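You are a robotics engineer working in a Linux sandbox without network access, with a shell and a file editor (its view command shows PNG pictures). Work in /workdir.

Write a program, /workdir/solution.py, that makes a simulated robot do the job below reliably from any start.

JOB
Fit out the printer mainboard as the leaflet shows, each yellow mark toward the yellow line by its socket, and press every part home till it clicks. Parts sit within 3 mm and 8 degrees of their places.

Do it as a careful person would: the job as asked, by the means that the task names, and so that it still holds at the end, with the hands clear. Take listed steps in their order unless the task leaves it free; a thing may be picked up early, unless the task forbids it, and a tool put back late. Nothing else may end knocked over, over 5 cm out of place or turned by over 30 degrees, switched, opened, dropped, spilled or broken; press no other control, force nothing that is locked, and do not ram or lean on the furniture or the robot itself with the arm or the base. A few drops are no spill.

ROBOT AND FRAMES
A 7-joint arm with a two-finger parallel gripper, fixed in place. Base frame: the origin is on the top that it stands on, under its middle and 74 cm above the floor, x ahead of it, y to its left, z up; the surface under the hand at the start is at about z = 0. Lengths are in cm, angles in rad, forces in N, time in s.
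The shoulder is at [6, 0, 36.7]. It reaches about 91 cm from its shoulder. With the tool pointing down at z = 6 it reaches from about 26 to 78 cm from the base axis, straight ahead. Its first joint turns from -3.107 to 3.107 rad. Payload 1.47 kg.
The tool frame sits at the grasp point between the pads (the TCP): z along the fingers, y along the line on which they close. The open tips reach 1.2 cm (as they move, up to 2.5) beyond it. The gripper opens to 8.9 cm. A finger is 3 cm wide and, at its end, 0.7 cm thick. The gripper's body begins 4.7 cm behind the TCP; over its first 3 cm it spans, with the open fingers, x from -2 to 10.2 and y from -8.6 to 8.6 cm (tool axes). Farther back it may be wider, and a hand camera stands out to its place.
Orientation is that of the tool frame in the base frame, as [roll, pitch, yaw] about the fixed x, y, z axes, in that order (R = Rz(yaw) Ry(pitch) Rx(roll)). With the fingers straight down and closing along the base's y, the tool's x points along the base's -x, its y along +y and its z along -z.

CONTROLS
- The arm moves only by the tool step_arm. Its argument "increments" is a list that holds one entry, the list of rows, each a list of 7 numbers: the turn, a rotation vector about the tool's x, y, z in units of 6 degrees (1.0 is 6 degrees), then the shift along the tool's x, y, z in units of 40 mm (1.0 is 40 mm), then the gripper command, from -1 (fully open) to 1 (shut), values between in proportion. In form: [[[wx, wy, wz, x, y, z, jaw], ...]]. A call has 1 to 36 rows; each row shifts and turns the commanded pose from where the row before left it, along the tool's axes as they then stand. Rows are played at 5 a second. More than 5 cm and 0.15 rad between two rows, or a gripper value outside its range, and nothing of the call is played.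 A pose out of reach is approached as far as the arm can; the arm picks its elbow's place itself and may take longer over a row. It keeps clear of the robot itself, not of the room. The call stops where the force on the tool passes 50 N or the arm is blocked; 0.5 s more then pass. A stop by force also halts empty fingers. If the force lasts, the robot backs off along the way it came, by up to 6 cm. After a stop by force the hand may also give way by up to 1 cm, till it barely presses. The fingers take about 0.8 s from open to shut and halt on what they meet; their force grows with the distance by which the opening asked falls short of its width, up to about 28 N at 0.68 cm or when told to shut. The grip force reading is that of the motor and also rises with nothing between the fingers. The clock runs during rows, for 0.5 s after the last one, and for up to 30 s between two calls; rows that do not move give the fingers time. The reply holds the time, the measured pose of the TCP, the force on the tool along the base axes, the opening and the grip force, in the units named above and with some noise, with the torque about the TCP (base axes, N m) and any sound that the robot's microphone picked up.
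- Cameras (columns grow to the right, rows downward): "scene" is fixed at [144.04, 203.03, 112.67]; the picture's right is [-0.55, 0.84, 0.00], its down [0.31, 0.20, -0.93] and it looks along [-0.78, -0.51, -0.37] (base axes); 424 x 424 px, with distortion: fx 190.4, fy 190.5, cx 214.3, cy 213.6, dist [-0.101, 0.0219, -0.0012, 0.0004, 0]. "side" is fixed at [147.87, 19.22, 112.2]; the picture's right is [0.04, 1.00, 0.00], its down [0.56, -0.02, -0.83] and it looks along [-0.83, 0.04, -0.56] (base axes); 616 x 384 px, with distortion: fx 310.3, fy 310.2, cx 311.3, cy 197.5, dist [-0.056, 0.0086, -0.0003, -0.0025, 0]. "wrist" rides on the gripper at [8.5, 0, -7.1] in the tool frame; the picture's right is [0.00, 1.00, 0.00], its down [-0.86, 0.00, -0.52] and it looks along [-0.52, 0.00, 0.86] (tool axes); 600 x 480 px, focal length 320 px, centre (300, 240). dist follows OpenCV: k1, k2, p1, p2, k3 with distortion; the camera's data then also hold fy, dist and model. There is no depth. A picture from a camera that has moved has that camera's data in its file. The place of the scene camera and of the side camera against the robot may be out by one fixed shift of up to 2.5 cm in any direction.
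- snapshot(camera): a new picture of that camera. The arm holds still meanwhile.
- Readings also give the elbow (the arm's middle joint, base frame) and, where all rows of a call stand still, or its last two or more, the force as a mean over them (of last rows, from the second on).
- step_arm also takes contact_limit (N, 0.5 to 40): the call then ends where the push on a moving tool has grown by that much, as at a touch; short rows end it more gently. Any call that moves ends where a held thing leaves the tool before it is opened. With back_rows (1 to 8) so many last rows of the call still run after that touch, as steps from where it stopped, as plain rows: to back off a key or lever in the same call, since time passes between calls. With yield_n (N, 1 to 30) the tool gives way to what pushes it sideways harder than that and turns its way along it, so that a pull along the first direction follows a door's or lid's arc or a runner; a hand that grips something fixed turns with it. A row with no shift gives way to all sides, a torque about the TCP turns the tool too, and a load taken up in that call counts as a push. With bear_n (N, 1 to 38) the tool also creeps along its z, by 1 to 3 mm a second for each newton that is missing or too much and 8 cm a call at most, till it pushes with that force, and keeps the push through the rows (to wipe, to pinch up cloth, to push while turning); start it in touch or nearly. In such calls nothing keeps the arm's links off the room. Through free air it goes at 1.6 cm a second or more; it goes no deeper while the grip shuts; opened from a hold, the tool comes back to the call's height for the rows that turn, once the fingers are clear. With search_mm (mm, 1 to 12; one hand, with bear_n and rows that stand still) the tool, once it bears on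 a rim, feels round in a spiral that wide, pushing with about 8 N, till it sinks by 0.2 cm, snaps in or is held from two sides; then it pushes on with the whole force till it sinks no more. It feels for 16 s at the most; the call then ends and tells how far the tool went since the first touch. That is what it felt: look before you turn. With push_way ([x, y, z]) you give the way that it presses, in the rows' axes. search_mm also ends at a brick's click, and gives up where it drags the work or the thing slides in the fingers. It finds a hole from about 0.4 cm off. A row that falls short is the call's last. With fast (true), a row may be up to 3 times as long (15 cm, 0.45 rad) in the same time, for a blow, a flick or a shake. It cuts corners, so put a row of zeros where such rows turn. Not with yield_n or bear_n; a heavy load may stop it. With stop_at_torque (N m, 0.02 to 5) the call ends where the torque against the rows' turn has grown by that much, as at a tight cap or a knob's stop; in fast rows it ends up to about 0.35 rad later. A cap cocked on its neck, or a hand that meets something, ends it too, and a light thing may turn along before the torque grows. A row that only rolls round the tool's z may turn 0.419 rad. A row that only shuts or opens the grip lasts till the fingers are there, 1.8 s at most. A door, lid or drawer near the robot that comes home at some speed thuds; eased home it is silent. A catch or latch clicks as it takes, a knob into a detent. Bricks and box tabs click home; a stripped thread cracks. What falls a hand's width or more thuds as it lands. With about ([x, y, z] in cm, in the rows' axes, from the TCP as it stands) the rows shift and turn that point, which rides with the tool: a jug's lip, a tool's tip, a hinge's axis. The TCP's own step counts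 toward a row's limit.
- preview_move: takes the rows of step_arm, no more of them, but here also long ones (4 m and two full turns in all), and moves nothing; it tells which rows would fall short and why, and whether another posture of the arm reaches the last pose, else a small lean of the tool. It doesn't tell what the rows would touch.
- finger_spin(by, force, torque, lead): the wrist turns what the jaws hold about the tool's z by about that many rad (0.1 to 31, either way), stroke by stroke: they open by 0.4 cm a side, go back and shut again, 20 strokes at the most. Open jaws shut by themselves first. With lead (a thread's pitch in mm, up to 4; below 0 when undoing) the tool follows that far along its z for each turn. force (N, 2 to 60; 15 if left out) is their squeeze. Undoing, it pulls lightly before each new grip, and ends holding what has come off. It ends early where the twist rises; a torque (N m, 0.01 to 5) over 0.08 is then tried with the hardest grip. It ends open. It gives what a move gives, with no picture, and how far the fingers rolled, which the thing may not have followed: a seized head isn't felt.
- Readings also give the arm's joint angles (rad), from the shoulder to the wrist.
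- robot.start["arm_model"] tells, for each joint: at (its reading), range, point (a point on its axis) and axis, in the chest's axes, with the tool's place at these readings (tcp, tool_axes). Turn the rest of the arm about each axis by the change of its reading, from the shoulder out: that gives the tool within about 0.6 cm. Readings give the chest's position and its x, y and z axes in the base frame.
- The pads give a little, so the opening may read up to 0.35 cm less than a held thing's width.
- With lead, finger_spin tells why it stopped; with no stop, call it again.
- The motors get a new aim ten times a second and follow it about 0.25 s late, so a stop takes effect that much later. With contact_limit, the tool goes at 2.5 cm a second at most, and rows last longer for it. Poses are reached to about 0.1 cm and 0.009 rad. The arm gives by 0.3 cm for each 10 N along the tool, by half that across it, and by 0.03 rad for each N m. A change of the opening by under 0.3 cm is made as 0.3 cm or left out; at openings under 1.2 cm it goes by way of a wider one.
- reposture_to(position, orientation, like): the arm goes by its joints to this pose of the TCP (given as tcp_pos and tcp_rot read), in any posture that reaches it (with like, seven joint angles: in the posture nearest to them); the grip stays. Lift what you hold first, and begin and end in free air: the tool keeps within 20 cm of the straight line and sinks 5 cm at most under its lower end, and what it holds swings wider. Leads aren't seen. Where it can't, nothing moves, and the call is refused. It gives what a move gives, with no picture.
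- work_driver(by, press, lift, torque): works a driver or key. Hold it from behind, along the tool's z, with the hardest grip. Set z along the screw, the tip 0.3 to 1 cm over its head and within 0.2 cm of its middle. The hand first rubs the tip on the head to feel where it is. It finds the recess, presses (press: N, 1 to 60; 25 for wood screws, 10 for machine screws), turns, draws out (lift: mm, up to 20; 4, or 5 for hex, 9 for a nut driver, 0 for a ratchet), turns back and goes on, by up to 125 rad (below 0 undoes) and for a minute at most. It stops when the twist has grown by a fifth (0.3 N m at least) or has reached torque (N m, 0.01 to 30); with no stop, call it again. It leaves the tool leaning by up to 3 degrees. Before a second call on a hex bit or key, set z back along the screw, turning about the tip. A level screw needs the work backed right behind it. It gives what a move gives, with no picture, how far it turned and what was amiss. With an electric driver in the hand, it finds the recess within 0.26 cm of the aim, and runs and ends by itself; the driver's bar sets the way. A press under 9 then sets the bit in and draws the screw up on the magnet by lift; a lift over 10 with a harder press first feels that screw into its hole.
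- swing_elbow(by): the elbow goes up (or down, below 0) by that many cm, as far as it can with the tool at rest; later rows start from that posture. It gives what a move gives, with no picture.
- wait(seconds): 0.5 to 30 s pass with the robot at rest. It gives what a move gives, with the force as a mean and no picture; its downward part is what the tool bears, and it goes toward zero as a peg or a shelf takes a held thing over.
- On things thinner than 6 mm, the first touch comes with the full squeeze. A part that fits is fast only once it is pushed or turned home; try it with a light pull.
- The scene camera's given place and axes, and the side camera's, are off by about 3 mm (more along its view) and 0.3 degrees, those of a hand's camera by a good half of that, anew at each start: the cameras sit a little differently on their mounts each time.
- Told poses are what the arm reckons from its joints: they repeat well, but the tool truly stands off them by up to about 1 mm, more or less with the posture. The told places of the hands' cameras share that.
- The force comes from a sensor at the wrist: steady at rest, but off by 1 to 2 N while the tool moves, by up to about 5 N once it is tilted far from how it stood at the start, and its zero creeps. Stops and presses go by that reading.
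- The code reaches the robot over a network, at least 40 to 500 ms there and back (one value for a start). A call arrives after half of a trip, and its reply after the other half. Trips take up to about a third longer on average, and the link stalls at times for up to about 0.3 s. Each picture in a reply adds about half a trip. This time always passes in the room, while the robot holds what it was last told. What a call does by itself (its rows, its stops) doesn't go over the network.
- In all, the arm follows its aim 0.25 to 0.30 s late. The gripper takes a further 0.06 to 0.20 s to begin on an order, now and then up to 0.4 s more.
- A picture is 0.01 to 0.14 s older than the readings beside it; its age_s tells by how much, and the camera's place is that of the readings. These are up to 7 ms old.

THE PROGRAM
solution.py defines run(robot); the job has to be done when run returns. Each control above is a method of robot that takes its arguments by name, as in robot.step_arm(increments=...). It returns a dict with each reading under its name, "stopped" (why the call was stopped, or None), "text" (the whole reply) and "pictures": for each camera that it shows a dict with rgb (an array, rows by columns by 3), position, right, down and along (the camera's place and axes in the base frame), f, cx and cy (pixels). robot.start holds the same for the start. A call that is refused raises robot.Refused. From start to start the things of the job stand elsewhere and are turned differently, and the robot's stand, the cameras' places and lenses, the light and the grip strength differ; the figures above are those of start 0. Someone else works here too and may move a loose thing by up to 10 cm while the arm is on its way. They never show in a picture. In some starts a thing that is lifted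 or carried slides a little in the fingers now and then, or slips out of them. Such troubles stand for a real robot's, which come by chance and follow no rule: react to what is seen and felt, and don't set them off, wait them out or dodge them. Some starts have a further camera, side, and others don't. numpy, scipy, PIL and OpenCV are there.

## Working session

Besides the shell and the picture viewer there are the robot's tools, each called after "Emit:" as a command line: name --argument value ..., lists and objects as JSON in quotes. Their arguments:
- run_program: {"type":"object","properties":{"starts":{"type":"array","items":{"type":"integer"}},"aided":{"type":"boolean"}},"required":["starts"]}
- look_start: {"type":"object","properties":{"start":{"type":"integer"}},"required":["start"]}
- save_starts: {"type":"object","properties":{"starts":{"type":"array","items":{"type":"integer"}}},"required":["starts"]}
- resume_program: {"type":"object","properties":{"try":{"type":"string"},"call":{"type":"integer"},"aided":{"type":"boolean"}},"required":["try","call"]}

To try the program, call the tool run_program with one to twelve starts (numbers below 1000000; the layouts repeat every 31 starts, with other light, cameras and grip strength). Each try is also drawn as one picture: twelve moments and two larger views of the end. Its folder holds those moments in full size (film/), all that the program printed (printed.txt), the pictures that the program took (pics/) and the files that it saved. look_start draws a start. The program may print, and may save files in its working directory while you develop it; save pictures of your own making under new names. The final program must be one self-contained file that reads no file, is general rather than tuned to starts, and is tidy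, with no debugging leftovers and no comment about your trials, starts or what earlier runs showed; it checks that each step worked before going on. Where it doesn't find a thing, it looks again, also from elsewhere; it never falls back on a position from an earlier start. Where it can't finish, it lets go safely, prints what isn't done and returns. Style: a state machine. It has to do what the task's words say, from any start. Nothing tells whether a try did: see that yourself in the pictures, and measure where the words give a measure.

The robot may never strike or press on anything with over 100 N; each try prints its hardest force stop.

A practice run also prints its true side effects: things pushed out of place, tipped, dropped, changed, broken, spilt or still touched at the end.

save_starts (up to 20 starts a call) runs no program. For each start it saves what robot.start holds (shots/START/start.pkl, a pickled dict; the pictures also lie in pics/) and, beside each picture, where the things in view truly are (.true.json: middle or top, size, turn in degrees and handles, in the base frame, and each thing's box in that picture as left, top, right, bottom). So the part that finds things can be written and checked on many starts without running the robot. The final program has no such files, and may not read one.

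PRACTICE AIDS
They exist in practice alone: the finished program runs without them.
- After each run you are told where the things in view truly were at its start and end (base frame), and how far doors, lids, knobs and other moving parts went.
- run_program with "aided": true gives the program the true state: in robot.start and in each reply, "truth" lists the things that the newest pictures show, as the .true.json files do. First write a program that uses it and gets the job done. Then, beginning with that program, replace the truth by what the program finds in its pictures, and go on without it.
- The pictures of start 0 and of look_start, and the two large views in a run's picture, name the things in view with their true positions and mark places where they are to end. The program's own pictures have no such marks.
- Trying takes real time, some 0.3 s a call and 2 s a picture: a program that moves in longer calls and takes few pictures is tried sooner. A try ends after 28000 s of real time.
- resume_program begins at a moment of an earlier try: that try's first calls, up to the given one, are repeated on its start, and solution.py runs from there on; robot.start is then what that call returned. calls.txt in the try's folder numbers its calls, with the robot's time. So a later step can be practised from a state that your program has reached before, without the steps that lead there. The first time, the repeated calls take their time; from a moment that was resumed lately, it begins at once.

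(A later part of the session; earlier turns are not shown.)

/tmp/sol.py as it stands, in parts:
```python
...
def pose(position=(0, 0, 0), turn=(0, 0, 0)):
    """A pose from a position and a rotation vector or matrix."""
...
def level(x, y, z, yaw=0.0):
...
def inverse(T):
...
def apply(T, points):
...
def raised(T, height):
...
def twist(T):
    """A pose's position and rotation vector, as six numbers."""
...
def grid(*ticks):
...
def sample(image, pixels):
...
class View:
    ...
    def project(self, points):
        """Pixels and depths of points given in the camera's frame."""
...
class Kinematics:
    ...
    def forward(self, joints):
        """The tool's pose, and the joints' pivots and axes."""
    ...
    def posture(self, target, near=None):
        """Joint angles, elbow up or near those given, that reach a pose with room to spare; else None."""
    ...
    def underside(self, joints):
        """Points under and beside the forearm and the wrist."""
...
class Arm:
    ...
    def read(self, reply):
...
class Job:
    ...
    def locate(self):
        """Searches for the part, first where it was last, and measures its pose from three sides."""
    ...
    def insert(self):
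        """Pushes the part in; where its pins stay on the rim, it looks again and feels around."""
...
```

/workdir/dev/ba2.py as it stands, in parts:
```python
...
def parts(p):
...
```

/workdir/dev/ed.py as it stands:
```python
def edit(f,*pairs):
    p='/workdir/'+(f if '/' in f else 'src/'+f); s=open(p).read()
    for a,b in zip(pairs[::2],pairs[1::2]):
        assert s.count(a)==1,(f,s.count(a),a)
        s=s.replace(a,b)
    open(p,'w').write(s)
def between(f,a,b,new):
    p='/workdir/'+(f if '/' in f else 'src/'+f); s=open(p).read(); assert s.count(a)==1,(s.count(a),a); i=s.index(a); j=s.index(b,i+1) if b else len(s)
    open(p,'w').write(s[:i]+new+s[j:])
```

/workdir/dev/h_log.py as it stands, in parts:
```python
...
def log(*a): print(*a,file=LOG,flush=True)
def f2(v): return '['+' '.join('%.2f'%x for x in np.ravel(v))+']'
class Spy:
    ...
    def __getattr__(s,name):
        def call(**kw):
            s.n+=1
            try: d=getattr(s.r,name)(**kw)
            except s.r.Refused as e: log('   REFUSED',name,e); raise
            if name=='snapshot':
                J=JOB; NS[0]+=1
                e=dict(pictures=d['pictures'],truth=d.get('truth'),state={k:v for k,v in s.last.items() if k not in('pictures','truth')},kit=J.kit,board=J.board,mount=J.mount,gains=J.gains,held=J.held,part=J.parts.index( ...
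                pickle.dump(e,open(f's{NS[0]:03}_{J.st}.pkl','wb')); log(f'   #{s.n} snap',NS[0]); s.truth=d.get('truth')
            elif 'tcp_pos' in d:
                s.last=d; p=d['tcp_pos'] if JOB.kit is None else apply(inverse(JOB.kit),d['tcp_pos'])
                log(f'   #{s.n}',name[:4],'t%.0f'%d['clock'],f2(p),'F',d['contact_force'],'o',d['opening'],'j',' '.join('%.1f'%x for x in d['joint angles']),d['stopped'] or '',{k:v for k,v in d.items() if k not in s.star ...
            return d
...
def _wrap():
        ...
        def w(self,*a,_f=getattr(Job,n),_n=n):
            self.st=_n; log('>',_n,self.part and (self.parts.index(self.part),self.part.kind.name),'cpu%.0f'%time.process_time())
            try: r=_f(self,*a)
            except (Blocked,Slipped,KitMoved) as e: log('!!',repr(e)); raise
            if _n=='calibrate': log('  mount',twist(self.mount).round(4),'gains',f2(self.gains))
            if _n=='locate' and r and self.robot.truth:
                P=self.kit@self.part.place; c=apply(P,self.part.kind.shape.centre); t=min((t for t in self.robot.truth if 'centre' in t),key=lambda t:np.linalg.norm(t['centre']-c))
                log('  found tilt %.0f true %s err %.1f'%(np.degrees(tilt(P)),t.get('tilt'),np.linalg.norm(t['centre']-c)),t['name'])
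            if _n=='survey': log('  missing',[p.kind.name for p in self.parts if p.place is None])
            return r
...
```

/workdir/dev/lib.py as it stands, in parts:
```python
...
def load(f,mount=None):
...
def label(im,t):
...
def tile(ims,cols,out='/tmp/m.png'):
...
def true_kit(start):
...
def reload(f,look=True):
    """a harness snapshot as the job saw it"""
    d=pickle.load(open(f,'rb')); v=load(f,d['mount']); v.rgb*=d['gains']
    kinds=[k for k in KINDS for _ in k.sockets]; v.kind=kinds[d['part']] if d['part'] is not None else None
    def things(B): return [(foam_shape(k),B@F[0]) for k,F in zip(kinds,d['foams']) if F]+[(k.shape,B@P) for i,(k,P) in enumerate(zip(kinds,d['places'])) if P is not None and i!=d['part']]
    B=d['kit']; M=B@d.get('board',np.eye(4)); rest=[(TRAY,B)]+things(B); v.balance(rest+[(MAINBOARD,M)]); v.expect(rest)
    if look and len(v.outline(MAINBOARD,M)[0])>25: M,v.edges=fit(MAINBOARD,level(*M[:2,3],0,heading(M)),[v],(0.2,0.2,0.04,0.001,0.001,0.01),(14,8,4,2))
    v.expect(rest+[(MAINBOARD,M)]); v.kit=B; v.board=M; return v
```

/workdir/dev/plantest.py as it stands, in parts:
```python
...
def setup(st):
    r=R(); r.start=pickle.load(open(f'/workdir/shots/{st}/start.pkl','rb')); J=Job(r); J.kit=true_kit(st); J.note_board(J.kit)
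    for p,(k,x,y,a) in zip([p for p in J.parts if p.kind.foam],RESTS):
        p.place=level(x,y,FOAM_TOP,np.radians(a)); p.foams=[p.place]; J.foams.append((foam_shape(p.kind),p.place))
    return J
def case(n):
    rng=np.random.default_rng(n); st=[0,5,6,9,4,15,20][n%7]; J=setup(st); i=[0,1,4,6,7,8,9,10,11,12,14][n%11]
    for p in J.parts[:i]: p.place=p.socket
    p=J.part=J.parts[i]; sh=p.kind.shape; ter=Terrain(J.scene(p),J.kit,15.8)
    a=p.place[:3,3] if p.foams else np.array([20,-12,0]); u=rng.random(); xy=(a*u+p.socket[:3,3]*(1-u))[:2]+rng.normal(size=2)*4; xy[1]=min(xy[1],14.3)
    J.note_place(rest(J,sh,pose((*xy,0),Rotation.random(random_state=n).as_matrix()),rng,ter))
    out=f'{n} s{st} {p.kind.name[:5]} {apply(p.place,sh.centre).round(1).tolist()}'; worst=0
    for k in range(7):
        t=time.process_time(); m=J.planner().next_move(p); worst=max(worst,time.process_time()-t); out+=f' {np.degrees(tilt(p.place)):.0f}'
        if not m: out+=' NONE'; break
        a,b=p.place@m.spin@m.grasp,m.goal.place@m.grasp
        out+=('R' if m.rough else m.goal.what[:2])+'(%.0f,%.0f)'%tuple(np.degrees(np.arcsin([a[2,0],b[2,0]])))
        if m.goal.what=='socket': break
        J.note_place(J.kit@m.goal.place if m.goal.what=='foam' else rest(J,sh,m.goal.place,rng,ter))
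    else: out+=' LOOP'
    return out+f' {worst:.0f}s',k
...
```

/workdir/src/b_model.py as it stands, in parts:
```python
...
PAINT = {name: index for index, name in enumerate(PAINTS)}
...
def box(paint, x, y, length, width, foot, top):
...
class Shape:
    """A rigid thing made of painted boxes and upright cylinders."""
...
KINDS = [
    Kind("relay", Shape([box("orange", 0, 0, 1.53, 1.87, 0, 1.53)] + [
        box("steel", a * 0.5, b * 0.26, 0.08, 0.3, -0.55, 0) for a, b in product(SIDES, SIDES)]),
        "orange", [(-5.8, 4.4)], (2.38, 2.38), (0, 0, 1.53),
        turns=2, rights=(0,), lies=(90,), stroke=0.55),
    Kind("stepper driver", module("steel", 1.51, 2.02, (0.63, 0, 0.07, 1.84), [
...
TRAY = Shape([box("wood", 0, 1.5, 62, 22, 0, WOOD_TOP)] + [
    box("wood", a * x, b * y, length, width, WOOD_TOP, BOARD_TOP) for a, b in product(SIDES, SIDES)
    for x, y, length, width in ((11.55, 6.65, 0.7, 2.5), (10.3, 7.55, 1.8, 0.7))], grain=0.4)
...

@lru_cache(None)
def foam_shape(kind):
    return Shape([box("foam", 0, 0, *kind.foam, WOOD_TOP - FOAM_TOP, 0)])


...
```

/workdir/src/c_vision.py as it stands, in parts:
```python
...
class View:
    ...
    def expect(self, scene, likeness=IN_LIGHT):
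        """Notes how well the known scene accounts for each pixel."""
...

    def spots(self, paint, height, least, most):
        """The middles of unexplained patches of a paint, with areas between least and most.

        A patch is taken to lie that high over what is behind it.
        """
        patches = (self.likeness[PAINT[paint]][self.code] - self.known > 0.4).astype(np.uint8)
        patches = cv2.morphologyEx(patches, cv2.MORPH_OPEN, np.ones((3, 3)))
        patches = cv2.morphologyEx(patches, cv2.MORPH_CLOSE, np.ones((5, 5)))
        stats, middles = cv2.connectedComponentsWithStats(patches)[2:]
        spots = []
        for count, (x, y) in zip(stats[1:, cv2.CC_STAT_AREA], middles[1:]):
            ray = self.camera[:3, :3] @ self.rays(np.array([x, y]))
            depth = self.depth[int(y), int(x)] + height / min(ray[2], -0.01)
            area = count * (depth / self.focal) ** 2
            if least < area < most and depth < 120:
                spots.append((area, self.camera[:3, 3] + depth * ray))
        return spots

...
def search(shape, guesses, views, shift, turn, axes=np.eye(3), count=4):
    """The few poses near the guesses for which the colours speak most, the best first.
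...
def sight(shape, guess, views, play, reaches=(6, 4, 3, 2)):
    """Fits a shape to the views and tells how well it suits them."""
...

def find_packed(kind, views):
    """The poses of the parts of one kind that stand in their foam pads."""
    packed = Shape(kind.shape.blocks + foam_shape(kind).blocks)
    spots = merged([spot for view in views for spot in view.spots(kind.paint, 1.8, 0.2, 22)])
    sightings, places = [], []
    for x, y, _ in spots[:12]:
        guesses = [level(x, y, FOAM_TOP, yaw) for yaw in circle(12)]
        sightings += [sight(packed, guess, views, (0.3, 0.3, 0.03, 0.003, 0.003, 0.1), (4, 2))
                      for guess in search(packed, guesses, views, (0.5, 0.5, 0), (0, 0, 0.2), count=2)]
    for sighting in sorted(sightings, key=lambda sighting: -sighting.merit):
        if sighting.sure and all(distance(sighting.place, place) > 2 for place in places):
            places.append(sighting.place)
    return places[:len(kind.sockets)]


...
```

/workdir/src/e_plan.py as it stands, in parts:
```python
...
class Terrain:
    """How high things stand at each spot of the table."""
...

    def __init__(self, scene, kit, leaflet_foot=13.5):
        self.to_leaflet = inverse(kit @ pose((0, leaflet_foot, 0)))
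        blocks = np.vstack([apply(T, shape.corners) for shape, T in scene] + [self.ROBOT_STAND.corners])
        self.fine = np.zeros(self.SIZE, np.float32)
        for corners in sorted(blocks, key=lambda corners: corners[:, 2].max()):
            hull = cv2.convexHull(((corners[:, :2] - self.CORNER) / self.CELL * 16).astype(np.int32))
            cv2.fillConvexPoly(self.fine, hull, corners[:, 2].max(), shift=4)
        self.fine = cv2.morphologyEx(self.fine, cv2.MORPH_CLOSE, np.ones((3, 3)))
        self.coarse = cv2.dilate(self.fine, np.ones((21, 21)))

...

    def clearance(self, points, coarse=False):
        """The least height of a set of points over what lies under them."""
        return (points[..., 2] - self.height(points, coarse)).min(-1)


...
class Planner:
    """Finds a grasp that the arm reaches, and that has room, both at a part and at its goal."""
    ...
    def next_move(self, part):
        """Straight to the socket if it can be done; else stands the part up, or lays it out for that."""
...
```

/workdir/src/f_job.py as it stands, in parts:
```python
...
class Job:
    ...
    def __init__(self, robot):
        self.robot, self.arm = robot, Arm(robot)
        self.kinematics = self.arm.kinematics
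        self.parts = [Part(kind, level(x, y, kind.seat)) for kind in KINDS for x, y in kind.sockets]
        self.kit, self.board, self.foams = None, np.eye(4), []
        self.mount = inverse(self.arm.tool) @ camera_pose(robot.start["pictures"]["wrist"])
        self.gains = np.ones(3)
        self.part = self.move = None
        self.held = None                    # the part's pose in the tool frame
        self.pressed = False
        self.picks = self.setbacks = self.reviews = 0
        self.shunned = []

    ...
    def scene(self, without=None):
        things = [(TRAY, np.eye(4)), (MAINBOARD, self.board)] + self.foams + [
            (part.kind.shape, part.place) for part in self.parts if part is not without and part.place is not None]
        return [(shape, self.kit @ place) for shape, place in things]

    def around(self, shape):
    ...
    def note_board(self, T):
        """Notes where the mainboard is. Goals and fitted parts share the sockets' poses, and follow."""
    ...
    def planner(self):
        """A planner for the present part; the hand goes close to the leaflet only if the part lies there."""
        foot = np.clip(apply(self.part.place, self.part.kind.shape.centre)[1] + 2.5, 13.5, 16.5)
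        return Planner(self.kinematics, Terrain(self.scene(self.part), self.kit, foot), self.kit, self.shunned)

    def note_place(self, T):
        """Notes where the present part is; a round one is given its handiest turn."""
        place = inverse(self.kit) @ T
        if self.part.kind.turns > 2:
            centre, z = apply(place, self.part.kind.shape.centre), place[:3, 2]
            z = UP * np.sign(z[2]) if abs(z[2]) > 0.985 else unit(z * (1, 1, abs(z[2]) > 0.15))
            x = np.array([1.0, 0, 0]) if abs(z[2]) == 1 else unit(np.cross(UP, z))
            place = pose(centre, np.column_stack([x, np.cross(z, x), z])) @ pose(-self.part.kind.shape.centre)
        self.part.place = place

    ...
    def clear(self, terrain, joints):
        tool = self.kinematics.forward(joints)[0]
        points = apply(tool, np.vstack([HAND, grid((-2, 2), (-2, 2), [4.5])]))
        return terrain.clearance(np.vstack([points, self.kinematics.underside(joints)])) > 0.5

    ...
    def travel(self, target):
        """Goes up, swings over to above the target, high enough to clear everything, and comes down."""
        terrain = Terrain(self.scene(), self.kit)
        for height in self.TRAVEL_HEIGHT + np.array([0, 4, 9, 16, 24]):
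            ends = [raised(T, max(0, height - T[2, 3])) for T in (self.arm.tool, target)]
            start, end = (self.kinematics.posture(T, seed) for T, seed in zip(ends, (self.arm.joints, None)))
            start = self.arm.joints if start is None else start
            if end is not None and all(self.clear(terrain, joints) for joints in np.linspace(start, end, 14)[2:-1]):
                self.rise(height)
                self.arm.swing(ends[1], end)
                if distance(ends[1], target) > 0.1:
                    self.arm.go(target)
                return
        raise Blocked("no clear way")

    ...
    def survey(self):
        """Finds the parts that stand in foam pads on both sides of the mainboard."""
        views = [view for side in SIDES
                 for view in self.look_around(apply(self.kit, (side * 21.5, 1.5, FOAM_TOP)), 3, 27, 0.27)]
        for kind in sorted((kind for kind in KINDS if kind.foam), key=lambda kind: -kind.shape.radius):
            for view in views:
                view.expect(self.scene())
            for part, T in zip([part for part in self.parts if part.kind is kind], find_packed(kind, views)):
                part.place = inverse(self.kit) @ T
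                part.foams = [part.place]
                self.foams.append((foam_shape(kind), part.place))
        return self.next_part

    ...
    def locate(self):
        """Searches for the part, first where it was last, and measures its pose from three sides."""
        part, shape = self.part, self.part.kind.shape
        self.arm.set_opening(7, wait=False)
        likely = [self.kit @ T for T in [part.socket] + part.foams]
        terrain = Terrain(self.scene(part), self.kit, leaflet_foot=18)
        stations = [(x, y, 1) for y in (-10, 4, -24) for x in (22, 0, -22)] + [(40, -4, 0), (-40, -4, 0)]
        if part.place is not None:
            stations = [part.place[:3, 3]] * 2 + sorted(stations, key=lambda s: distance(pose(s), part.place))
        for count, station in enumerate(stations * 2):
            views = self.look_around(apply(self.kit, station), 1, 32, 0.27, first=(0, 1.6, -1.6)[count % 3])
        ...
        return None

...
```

```bash
cd /workdir && python3 dev/pushes.py 016_start5:10 016_start6:10 016_start10:10 016_start15:10 016_start19:10 016_start9:10 016_start24:10; python3 dev/seg.py runs/016_start5 10 | grep -E '^>(approach|grip|align)' | tail -3 | sed -E 's/\|kit d [^|#]*//g' | cut -c1-330; echo 15; python3 dev/seg.py runs/016_start15 10 | head -5 | cut -c1-250;  python3 dev/seg.py runs/016_start15 11 | head -3 | cut -c1-200; echo 10; python3 dev/seg.py runs/016_start10 10 | sed -E 's/\|kit d [^|#]*//g; s/ x \[[^]]*\]//g'| head -4 | cut -c1-330; echo 6;  python3 dev/seg.py runs/016_start6 10 | grep -E '^>(locate|review)' | sed -E 's/\|kit d [^|#]*//g; s/ x \[[^]]*\]//g'| tail -1 | cut -c1-330; grep -A26 -m1 "^> review" runs/016_start6/log.txt | grep sight | sed -n '9,11p'
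for f in runs/016_*/log.txt; do grep -E "left the|found" $f | grep -A1 "left the" | sed -E 's/ F .*//; s/ +#[0-9]+ step t[0-9]+//' | tr '\n' ' '; grep -E "left the|loose n3" $f | grep -A1 "left the" | grep loose | cut -d' ' -f8-10 | tr '\n' ' '; done; echo
```

```text
5:10 ins #443 .88:0 .84:4 .50:1(-.12,.02) .29:0(-.13,.00) .16:3 .15:6 .15:9 .15:11 .14:13 .14:15 .14:19 .13:21 .10:23 -.09:23 -.35:22 -.36:25 -.67:21 Fxy [0.4, 1.5] 
5:10 ins #473 -.46:1 -.61:2 Fxy [-0.3, 0.3] 
5:10 ins #482 .27:1 .20:3 .19:6 .18:9 .12:9(-.10,.05) .08:14(-.13,.04) .08:14(-.14,.04) -.65:5(-.28,.10) Fxy [1.8, 1.7] 
5:10 pre #504 .13:1 .12:4 .12:6 .11:9 .10:13 .10:15 .09:18 .09:20 .08:23 .08:26 .07:28 -.01:30 Fxy [-2.1, -3.6] *
6:10 ins #461 .09:-0 .08:3 .08:5 .07:9 .07:12 .07:15 .06:17 .06:20 -.01:22 -.10:22 -.31:22 -.32:25 -.71:21 Fxy [0.0, 0.6] *
6:10 pre #625 -.02:1 -.02:4 -.03:7 -.03:10 -.03:13 -.04:15 -.04:19 -.04:20 -.05:24 -.05:25 -.05:28 -.05:31 -.06:34 -.06:37 Fxy [-3.4, 3.5] 
10:10 ins #375 .16:0 .15:4 .14:7 .14:10 .13:12 .13:16 .12:18 .10:21 -.02:22 Fxy [-1.8, 1.9] *
15:10 ins #453 .07:0 .05:4 .03:12 -.08:14 Fxy [0.8, -1.5] *
19:10 ins #486 .11:0 .11:3 .10:8 .10:8 .10:12 .09:15 .09:18 .07:20 .02:22 -.16:23 -.29:23 -.46:24 -.47:25 -.60:27 Fxy [-1.9, -0.4] *
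9:10 ins #393 .86:0 .83:4 .43:-0(-.06,.08) .27:0 .16:0 .15:4 .15:7 .14:11 .13:13 .12:16 .03:18(-.04,.10) Fxy [-3.2, -1.0] *
24:10 ins #403 .24:0 .22:4 .21:7 .21:9 .20:12 .20:15 .19:18 .06:20 Fxy [-2.0, -2.2] *
>approach |plan socket [7.84 -4.47 3.21] close [ 0 -1  0] tip [0 0 .18] lean 0 0 w 1.80 [1.00 1.00] fall 0 cost .91 #432s59 |sight e1.00 c0.91 g0.9 d [-.10 .01 0 0 0 0] at [13.02 -15.69 .07 0 0 0]
>grip #433[13.07 -15.69 5.37][.2 .2 .3]o2.85 #434[13.05 -15.70 3.21][.1 .4 .5]o2.85 #435[13.04 -15.71 2.76][.2 .3 .5]o2.85 #436[13.05 -15.72 2.78][.0 .2 .4]o1.79
>align #440s60 |true [.12 -.13 .09] tilt 0 |sight e1.00 c0.69 g1.3 d [0 0 -.12 0 0 0] at [7.76 -4.29 6.03 0 0 0] |held -.02 e1.0
15

>locate #322s46 |kit d [.10 .09 -.13] b [.10 .08 0 .04] |loose n1 e1.00 c0.99 g3.5 [18.21 -13.01 .46] z [0 0 -1.00] x [-.34 -.94 0] #326s47 |!! KitMoved()
>seek_kit #330s48
>locate #333s49 |kit d [-.10 .03 .07] b [-.10 .05 0 -.06] |loose n1 e1.00 c1.00 g3.3 [18.22 -13.07 .38] z [0 0 -1.00] x [.07 -1.00 0] #337s50 |!! KitMoved()
>seek_kit #341s51

>approach |plan socket [.73 -4.58 3.40] close [0 1 0] tip [0 .34 .46] lean 0 0 w 2.23 [1.00 1.00] fall 0 cost .74 |!! Blocked('no clear way')
>after_block
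10

>locate #310s42 |loose n1 e0.98 c0.97 g1.3 [16.83 -10.79 .93] z [0 0 1.00] #314s43 #319s44 #324s45 |loose n3 e0.93 c0.95 g5.3 [16.85 -10.85 .80] z [0 0 1.00] |found tilt 0 true 0 err .1 menu wheel
>judge
>approach |plan socket [7.77 -4.46 3.20] close [ 0 -1  0] tip [.40 0 .18] lean 0 0 w 1.80 [1.00 1.00] fall 0 cost .99 #329s46 |sight e0.88 c0.93 g2.0 d [-.06 -.07 0 0 0 0] at [16.79 -10.93 .05 0 0 0]
6
>locate #593s84 #596s85 |loose n1 e0.29 c0.86 g0.7 [-1.60 16.77 1.16] z [.07 -.31 .95] #599s86 #602s87 #605s88 |loose n1 e0.73 c0.73 g1.3 [7.54 -4.59 3.84] z [.18 .14 .97] #608s89 #611s90 #614s91 |loose n3 e0.90 c0.62 g2.7 [7.72 -4.45 3.99] z [0 0 1.00] |found tilt 0 true 0 err .0 menu wheel
  sight e1.00 c0.89 g2.2 d [0.03 -0.01 0.05 0.00 -0.01 -0.00] at [-5.78 -4.46 3.45 0.00 -0.01 -0.00]
  sight e0.93 c0.86 g2.0 d [0.02 -0.02 0.03 0.00 0.00 0.01] at [-5.79 -0.07 3.43 0.00 0.00 0.00]
  sight e0.59 c0.63 g2.1 d [0.00 0.01 0.03 -0.00 0.00 -0.00] at [7.79 -4.47 3.26 -0.00 -0.00 -0.00]
 [-21.16 8.42 9.33]   found tilt 0 true 0 err 0.1 plug-in relay  [19.58 7.37 9.69] [-21.82 8.57 2.92] [0.35 4.86 2.74]  [-11.55 3.98 9.60]   found tilt 180 true 180 err 0.1 purple processor module  [-13.72 0.80 8.69]   found tilt 180 true 180 err 0.0 purple processor module [-13.14 3.85 2.35] [-12.88 3.09 2.35]  [-5.87 -4.51 7.50]   found tilt 90 true 88 err 0.1 blue fuse [-7.70 -3.26 2.78]  [0.25 0.06 9.77]   found tilt 111 true 111 err 0.1 purple processor module [-2.10 2.37 3.37] 
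```

```bash
cd /workdir && cat > /tmp/r.py <<'EOF'
import sys; sys.path.insert(0,'/workdir/dev')
from lib import *
ims=[]
for run,n in (('9',45),('24',46),('8',69),('12',27),('8',71),('12',6)):
    v=reload(glob.glob(f'runs/016_start{run}/s{n:03}*')[0]); ims.append(label(cv2.resize(v.rgb[:,:,::-1].clip(0,255).astype(np.uint8),(480,384)),f'{run}/{n}'))
tile(ims,3)
EOF
python3 /tmp/r.py
```

```text
(no output)
```

View /tmp/m.png

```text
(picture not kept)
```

```bash
cd /workdir && cat > /tmp/r.py <<'EOF'
import sys; sys.path.insert(0,'/workdir/dev')
from lib import *
ims=[]
for run in ('8','12'):
    best=None
    for f in sorted(glob.glob(f'runs/016_start{run}/s*locate.pkl')+glob.glob(f'runs/016_start{run}/s*seek*.pkl')):
        d=pickle.load(open(f,'rb')); t=[t for t in d['truth'] if 'leaflet' in t['name']]
        if not t: continue
        v=load(f,d['mount']); v.rgb*=d['gains']; t=t[0]
        L=level(*t['centre'][:2],0,np.radians(t['yaw']))@pose((0,-9.65,0),(np.arctan2(26.5,19.3),0,0))
        g=grid(np.arange(34,-1,-.0625),np.arange(-22.5,22.5,.0625)); P=apply(L,np.c_[g[:,1],g[:,0],0*g[:,0]]); px,dep=v.project(apply(inverse(v.camera),P))
        sc=((px>0)&(px<[600,330])).all(1).mean()
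        if best is None or sc>best[0]: best=(sc,sample(v.rgb,px.reshape(560,720,2)),f)
    im=np.ascontiguousarray(best[1][:,:,::-1].clip(0,255).astype(np.uint8)); print(best[0],best[2])
    for x in range(-20,21,5): cv2.line(im,(int((x+22.5)*16),550),(int((x+22.5)*16),560),(255,0,0))
    ims.append(im)
tile(ims,2)
EOF
python3 /tmp/r.py
```

```text
0.3931820436507937 runs/016_start8/s112_locate.pkl
0.3139236111111111 runs/016_start12/s047_locate.pkl
```

View /tmp/m.png

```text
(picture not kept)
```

```bash
cd /workdir && sed -i 's/np.arctan2(26.5,19.3)/np.radians(62)/; s/for run in (.8.,.12.):/for run,nn in (("8",112),("12",47)):/; s/in sorted(glob.glob(f.runs.016_start{run}.s\*locate.pkl.*$/in glob.glob(f"runs\/016_start{run}\/s{nn:03}*"):/; s/ims.append(im)/ims.append(im[280:])/' /tmp/r.py && python3 /tmp/r.py
```

```text
0.3984871031746032 runs/016_start8/s112_locate.pkl
0.3138988095238095 runs/016_start12/s047_locate.pkl
```

View /tmp/m.png

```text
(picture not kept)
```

```bash
cd /workdir && rm -rf /tmp/src_016 && cp -r src /tmp/src_016 && cat > /tmp/e4.py <<'EOF'
import sys; sys.path.insert(0,'/workdir/dev')
from ed import *
edit('b_model.py','''

@lru_cache(None)
def foam_shape''','''
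# The leaflet leans back behind the tray; its frame lies in the middle of its foot. It is found by
# its lower row of pictures, and counts as a sheet on which anything may be printed.
LEANING = pose(turn=(np.radians(61), 0, 0))
LEAFLET = Shape([box("mixed", 0, 15, 42.6, 30.4, -0.1, 0)])
PICTURES = Shape([box("steel", 0, 6, 42, 12, -0.1, 0), box("board", 13.5, 6.8, 12, 7.8, 0, 0.01)] + [
    box("board", x + 3.5 * k, y + 0.75 * k, 3.5, 5.6, 0, 0.01)
    for x, y in ((-13.4, 6.1), (0.1, 7.3)) for k in (-1, 0, 1)], grain=0.6)


@lru_cache(None)
def foam_shape''')
edit('c_vision.py','''def find_packed(kind, views):''','''def find_leaflet(kit, views):
    """The pose of the leaflet behind the kit, if it is seen."""
    guesses = [kit @ pose((x, 16, 0)) @ LEANING for x in range(-18, 19, 2)]
    guess = search(PICTURES, guesses, views, (1.2, 1.2, 0), (0, 0, 0.06))[0]
    seen = sight(PICTURES, guess, views, (0.3, 0.1, 0.2, 0.001, 0.01, 0.005))
    return seen.place if seen.colours > 0.6 and seen.gain > 60 else None


def find_packed(kind, views):''',
'''    def spots(self, paint, height, least, most):
        """The middles of unexplained patches of a paint, with areas between least and most.

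        A patch is taken to lie that high over what is behind it.
        """
        patches = (self.likeness[PAINT[paint]][self.code] - self.known > 0.4).astype(np.uint8)
        patches = cv2.morphologyEx(patches, cv2.MORPH_OPEN, np.ones((3, 3)))
        patches = cv2.morphologyEx(patches, cv2.MORPH_CLOSE, np.ones((5, 5)))
        stats, middles = cv2.connectedComponentsWithStats(patches)[2:]
        spots = []
        for count, (x, y) in zip(stats[1:, cv2.CC_STAT_AREA], middles[1:]):
''','''    def spots(self, paint, height, least, most, others=()):
        """The middles of unexplained patches of a paint, with areas between least and most.

        A patch may have the other paints in it too. It is taken to lie that high over what is behind it.
        """
        own, *mixed = (self.likeness[k][self.code] - self.known > 0.4 for k in (PAINT[paint], *others))
        patches = cv2.morphologyEx(np.any([own] + mixed, 0).astype(np.uint8), cv2.MORPH_OPEN, np.ones((3, 3)))
        patches = cv2.morphologyEx(patches, cv2.MORPH_CLOSE, np.ones((5, 5)))
        labels, stats, middles = cv2.connectedComponentsWithStats(patches)[1:]
        owned, spots = np.bincount(labels.ravel(), own.ravel()), []
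        for count, painted, (x, y) in zip(stats[1:, cv2.CC_STAT_AREA], owned[1:], middles[1:]):
''','if least < area < most and depth < 120:','if least < area < most and depth < 120 and painted > 0.1 * count:')
between('e_plan.py','    def __init__(self, scene, kit, leaflet_foot','    def clearance','''    def __init__(self, scene):
        self.leaflets = [inverse(T @ inverse(LEANING)) for shape, T in scene if shape is LEAFLET]
        blocks = [apply(T, shape.corners) for shape, T in scene if shape is not LEAFLET] + [self.ROBOT_STAND.corners]
        self.fine = np.zeros(self.SIZE, np.float32)
        for corners in sorted(np.vstack(blocks), key=lambda corners: corners[:, 2].max()):
            hull = cv2.convexHull(((corners[:, :2] - self.CORNER) / self.CELL * 16).astype(np.int32))
            cv2.fillConvexPoly(self.fine, hull, corners[:, 2].max(), shift=4)
        self.fine = cv2.morphologyEx(self.fine, cv2.MORPH_CLOSE, np.ones((3, 3)))
        self.coarse = cv2.dilate(self.fine, np.ones((21, 21)))

    def height(self, points, coarse=False, berth=0.0):
        """The height under points, or the greatest within 1 cm; berth widens the leaflet."""
        x, y = np.moveaxis(np.rint((points[..., :2] - self.CORNER) / self.CELL).astype(int), -1, 0)
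        height = (self.coarse if coarse else self.fine)[y.clip(0, self.SIZE[0] - 1), x.clip(0, self.SIZE[1] - 1)]
        for leaflet in self.leaflets:
            along, behind, _ = np.moveaxis(apply(leaflet, points), -1, 0)
            slope = (behind + coarse + berth) * LEANING[2, 1] / LEANING[1, 1]
            height = np.maximum(height, slope.clip(0, 27) * (np.abs(along) < LEAFLET.high[0] + coarse + berth))
        return height

''')
edit('e_plan.py','def clearance(self, points, coarse=False):','def clearance(self, points, coarse=False, berth=0.0):','self.height(points, coarse))','self.height(points, coarse, berth))')
s=open('/workdir/src/f_job.py').read()
s=s.replace('Terrain(self.scene(), self.kit)','Terrain(self.scene())').replace('Terrain(self.scene(part), self.kit, leaflet_foot=18)','Terrain(self.scene(part))')
open('/workdir/src/f_job.py','w').write(s)
between('f_job.py','        """A planner for the present part;','    def note_place','''        return Planner(self.kinematics, Terrain(self.scene(self.part)), self.kit, self.shunned)

''')
edit('f_job.py','''        return [(shape, self.kit @ place) for shape, place in things]
''','''        # Till the leaflet has been seen, all the space behind the tray counts as taken by it.
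        leaflets = [self.kit @ pose((x, 13.5, 0)) @ LEANING for x in (-12, 12)]
        return [(shape, self.kit @ place) for shape, place in things] + [
            (LEAFLET, T) for T in (leaflets if self.leaflet is None else [self.leaflet])]
''','self.kit, self.board, self.foams = None, np.eye(4), []','self.kit, self.leaflet, self.board, self.foams = None, None, np.eye(4), []',
'self.kinematics.underside(joints)])) > 0.5','self.kinematics.underside(joints)]), berth=2) > 0.5',
'''        for kind in sorted((kind for kind in KINDS if kind.foam)''','''        for view in views:
            view.expect(self.around(LEAFLET))
        self.leaflet = find_leaflet(self.kit, views)
        for kind in sorted((kind for kind in KINDS if kind.foam)''')
edit('dev/h_log.py',"log('  missing',","log('  leaflet',None if self.leaflet is None else f2((inverse(self.kit)@self.leaflet)[:3,3])); log('  missing',",'kit=J.kit,','kit=J.kit,leaflet=J.leaflet,')
edit('dev/lib.py',"rest=[(TRAY,B)]+things(B);","rest=[(TRAY,B)]+things(B)+([(LEAFLET,d['leaflet'])] if d.get('leaflet') is not None else []);")
edit('dev/plantest.py','ter=Terrain(J.scene(p),J.kit,15.8)','ter=Terrain(J.scene(p))','J.note_board(J.kit)','J.note_board(J.kit); J.leaflet=J.kit@pose((2,15.8,0))@LEANING')
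EOF
python3 /tmp/e4.py; cat > /tmp/r.py <<'EOF'
import sys; sys.path.insert(0,'/workdir/dev')
from lib import *
import multiprocessing as mp
def one(r):
    vs=[reload(f,False) for f in sorted(glob.glob(r+'/s*survey.pkl'))]; K=vs[-1].kit; S=[]; o=sight
    sol.sight=lambda *a:(S.append(o(*a)),S[-1])[1]
    t0=time.process_time(); find_leaflet(K,vs); s=S[0]
    t=[t for v in vs for t in v.d['truth'] if 'leaflet' in t['name']]
    e=twist(inverse(level(*t[0]['centre'][:2],0,np.radians(t[0]['yaw']))@pose((0,-9.65,0)))@s.place@inverse(LEANING))*[1,1,1,57,57,57] if t else np.zeros(0)
    return f"{r[5:]} n{len(vs)} e{s.edges:.2f} c{s.colours:.2f} g{s.gain:.0f} {(inverse(K)@s.place)[:2,3].round(1)} err {e.round(1)}"
with mp.Pool(2) as P: print(*P.map(one,sorted(glob.glob('runs/016_*'))+['runs/011_start%d'%k for k in(1,7,26)]),sep='\n')
EOF
OMP_NUM_THREADS=1 python3 /tmp/r.py
cat > /tmp/k.py <<'EOF'
import sys; sys.path.insert(0,'/workdir/dev')
from plantest import *
print(setup(13).kinematics.limits.round(2).T)
for st,i in((13,4),(13,5),(15,11),(15,5)):
    J=setup(st); J.leaflet=None; p=J.part=J.parts[i]; m=J.planner().next_move(p); g=J.kit@p.place@m.spin@m.grasp; ter=Terrain(J.scene()); print(st,i,g[:3,3].round(1),'x',g[:3,0].round(1))
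    for h in (g[2,3],13,17,22,29):
        q=J.kinematics.posture(raised(g,h-g[2,3])); print('  ',round(h),None if q is None else (q.round(2),J.clear(ter,q)))
EOF
python3 /tmp/k.py; grep -h " repo " runs/01[16]_*/log.txt | sed -E 's/.* j //' | awk '{print $4}' | sort -n | uniq -c | tail -4
```

```text
016_start10 n6 e0.67 c0.80 g132 [ 2.1 15.3] err [-0.1 -0.1  0.3  0.   0.4 -0.1]
016_start12 n6 e0.67 c0.80 g142 [-1.2 15.9] err [-0.  -0.   0.2  0.   0.3 -0.4]
016_start13 n6 e0.51 c0.80 g138 [-4.8 16.8] err [ 0.5  0.2 -0.  -0.  -0.2 -1.1]
016_start15 n6 e0.61 c0.80 g159 [ 1.9 14.6] err [-0.1  0.2  0.2  0.   0.1 -0.3]
016_start19 n6 e0.59 c0.80 g130 [-7.  15.8] err [ 0.   0.1  0.1  0.   0.  -0.5]
016_start24 n6 e0.67 c0.81 g164 [ 1.1 14.8] err [ 0.1 -0.1  0.3  0.   0.3 -0.1]
016_start5 n6 e0.54 c0.81 g152 [11.3 15.8] err [-0.   0.2  0.  -0.   0.  -1.1]
016_start6 n6 e0.65 c0.79 g119 [ 3.2 16.6] err [ 0.1 -0.1  0.2 -0.   0.4  0.1]
016_start8 n6 e0.62 c0.79 g138 [-5.7 15.9] err [-0.2  0.1  0.2  0.   0.3 -0.9]
016_start9 n6 e0.69 c0.79 g128 [-2. 16.] err [-0.  -0.   0.2  0.   0.3 -0.5]
011_start1 n6 e0.59 c0.82 g131 [-7.6 16.4] err [ 0.8  0.2  0.  -0.  -0.1  0. ]
011_start7 n6 e0.60 c0.79 g146 [ 5.5 16.6] err [-0.   0.1  0.1  0.   0.1 -0.5]
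011_start26 n6 e0.69 c0.80 g138 [-4.1 16.2] err [-0.1 -0.   0.2  0.   0.2 -0. ]
[[-3.05 -2.02 -3.05 -0.05 -3.05 -1.66 -3.05]
 [ 3.05  2.06  3.05  3.16  3.05  3.11  3.05]]
13 4 [ 18.9 -20.5   5.6] x [ 0. -1.  0.]
   6 (array([-1.01,  0.16, -0.  ,  3.01, -0.  , -0.03,  0.56]), np.False_)
   13 (array([-1.01, -0.31, -0.  ,  3.05, -0.  ,  0.4 ,  0.56]), np.True_)
   17 (array([-1.01, -0.51, -0.  ,  3.02, -0.  ,  0.63,  0.56]), np.True_)
   22 (array([-1.01, -0.69, -0.  ,  2.96, -0.  ,  0.88,  0.56]), np.True_)
   29 (array([-1.01, -0.82, -0.  ,  2.81, -0.  ,  1.15,  0.56]), np.False_)
13 5 [ 13.4 -20.9   5.5] x [-0.  -1.  -0.1]
   6 (array([-1.2 ,  0.14,  0.01,  2.97,  0.3 ,  0.16,  0.08]), np.False_)
   13 (array([-1.25, -0.3 , -0.  ,  3.01,  0.07,  0.56,  0.25]), np.True_)
   17 (array([-1.26, -0.49, -0.  ,  2.98,  0.06,  0.78,  0.27]), np.True_)
   22 (array([-1.27, -0.65, -0.  ,  2.91,  0.05,  1.01,  0.28]), np.True_)
   29 (array([-1.27, -0.77, -0.  ,  2.76,  0.04,  1.28,  0.29]), np.True_)
15 11 [ 17.  -18.7   4.3] x [-0.  -1.  -0.1]
   4 (array([-1.02,  0.21,  0.09,  2.96,  0.65,  0.1 , -0.  ]), np.False_)
   13 (array([-1.07, -0.33, -0.  ,  3.03,  0.11,  0.56,  0.39]), np.True_)
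   17 (array([-1.09, -0.52, -0.  ,  3.01,  0.08,  0.78,  0.42]), np.True_)
   22 (array([-1.09, -0.69, -0.  ,  2.93,  0.07,  1.02,  0.44]), np.True_)
   29 (array([-1.1 , -0.81, -0.  ,  2.78,  0.06,  1.28,  0.45]), np.False_)
15 5 [  8.4 -25.8   5.6] x [1. 0. 0.]
   6 (array([-1.48,  0.19, -0.  ,  2.96, -0.  , -0.  , -1.48]), np.False_)
   13 (array([-1.48, -0.24, -0.  ,  2.99, -0.  ,  0.39, -1.48]), np.True_)
   17 (array([-1.48, -0.43, -0.  ,  2.97, -0.  ,  0.6 , -1.48]), np.True_)
   22 (array([-1.48, -0.61, -0.  ,  2.91, -0.  ,  0.84, -1.48]), np.True_)
   29 (array([-1.48, -0.74, -0.  ,  2.77,  0.  ,  1.11, -1.48]), np.True_)
     34 2.8
     38 2.9
     28 3.0
      3 3.1
```

```bash
cd /workdir && cat > /tmp/k.py <<'EOF'
import sys; sys.path.insert(0,'/workdir/dev')
from plantest import *
K=setup(13).kinematics; rows=[]
def info(q):
    T,P,_=K.forward(q); r=np.hypot(*(P-K.shoulder)[:,:2].T); return r[5],P[5,2],r[6],P[6,2],np.hypot(*(T[:2,3]-K.shoulder[:2])),T[2,3],q[3]
for f in glob.glob('runs/01[16]_start*/s*.pkl'):
    q=np.array(pickle.load(open(f,'rb'))['state']['joint angles'])
    if q[3]>2.7: rows.append(info(q))
rows=np.array(rows); print(rows[np.argsort(rows[:,0])[:10]].round(2)); print('refused',np.round(info(np.array([-1.01,-.69,0,2.96,0,.88,.56])),2),'stuck',np.round(info(np.array([-1.1,-.63,.1,2.9,0,.9,.1])),2),'13',np.round(info(np.array([-1.01,-.31,0,3.05,0,.4,.56])),2))
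print([ (s,true_kit(s)[:2,3].round().tolist()) for s in range(25,31) if true_kit(s) is not None])
EOF
python3 /tmp/k.py; grep -l REFUSED runs/01[016]_*/log.txt | xargs grep -c REFUSED; grep -h "out of reach" runs/01[016]_*/log.txt | cut -c1-260 | head -5; grep -E "REFUSED|repo" runs/016_start13/log.txt | grep -A12 "#149" | cut -c1-120 | grep -v REF; tail -1 runs/016_start13/calls.txt
```

```text
[[15.4  38.48 21.65 27.85 19.67 13.    3.09]
 [15.42 37.66 23.07 28.   23.15 13.02  3.09]
 [15.57 37.63 23.22 27.96 23.29 12.98  3.08]
 [16.87 37.65 24.44 27.92 24.38 12.94  3.04]
 [17.03 38.36 23.44 27.83 21.75 12.98  3.03]
 [17.17 37.67 24.79 27.98 24.83 13.    3.03]
 [17.26 38.36 23.73 27.86 22.12 13.    3.02]
 [17.28 37.74 24.87 28.02 24.84 13.04  3.03]
 [17.39 38.34 23.79 27.81 22.09 12.96  3.02]
 [17.47 45.98 25.09 36.29 25.13 21.31  2.94]]
refused [16.59 46.52 24.11 36.74 23.97 21.76  2.96] stuck [18.21 47.28 25.5  37.36 25.04 22.42  2.9 ] 13 [16.57 37.7  24.19 28.01 24.2  13.03  3.05]
[(25, [53.0, 9.0]), (26, [46.0, -29.0]), (27, [44.0, -31.0]), (28, [36.0, -24.0]), (29, [53.0, 9.0]), (30, [41.0, -29.0])]
runs/010_start36/log.txt:26
runs/011_start5/log.txt:13
runs/011_start9/log.txt:13
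runs/016_start13/log.txt:104
runs/016_start19/log.txt:1
runs/016_start6/log.txt:1
   #400 step t558 [20.24 -16.24 3.36] F [0.1, 0.3, -0.8] o 2.84 j -0.7 1.5 0.0 0.4 0.0 1.1 -0.2  {'out of reach, approached as far as the arm can': 'row 1 (row 1: the arm is stretched; short by 0.7 cm and 0.0 rad)'}
   #149 repo t259 [23.36 4.29 23.32] F [0.2, 0.0, -0.1] o 2.24 j -1.1 -0.6 0.1 2.9 0.0 0.9 0.1  
   #155 repo t262 [23.91 3.97 23.74] F [0.0, 0.0, -0.1] o 2.24 j -1.2 -0.7 0.1 2.9 0.0 0.9 0.1  
148 262.1 s reposture_to
```

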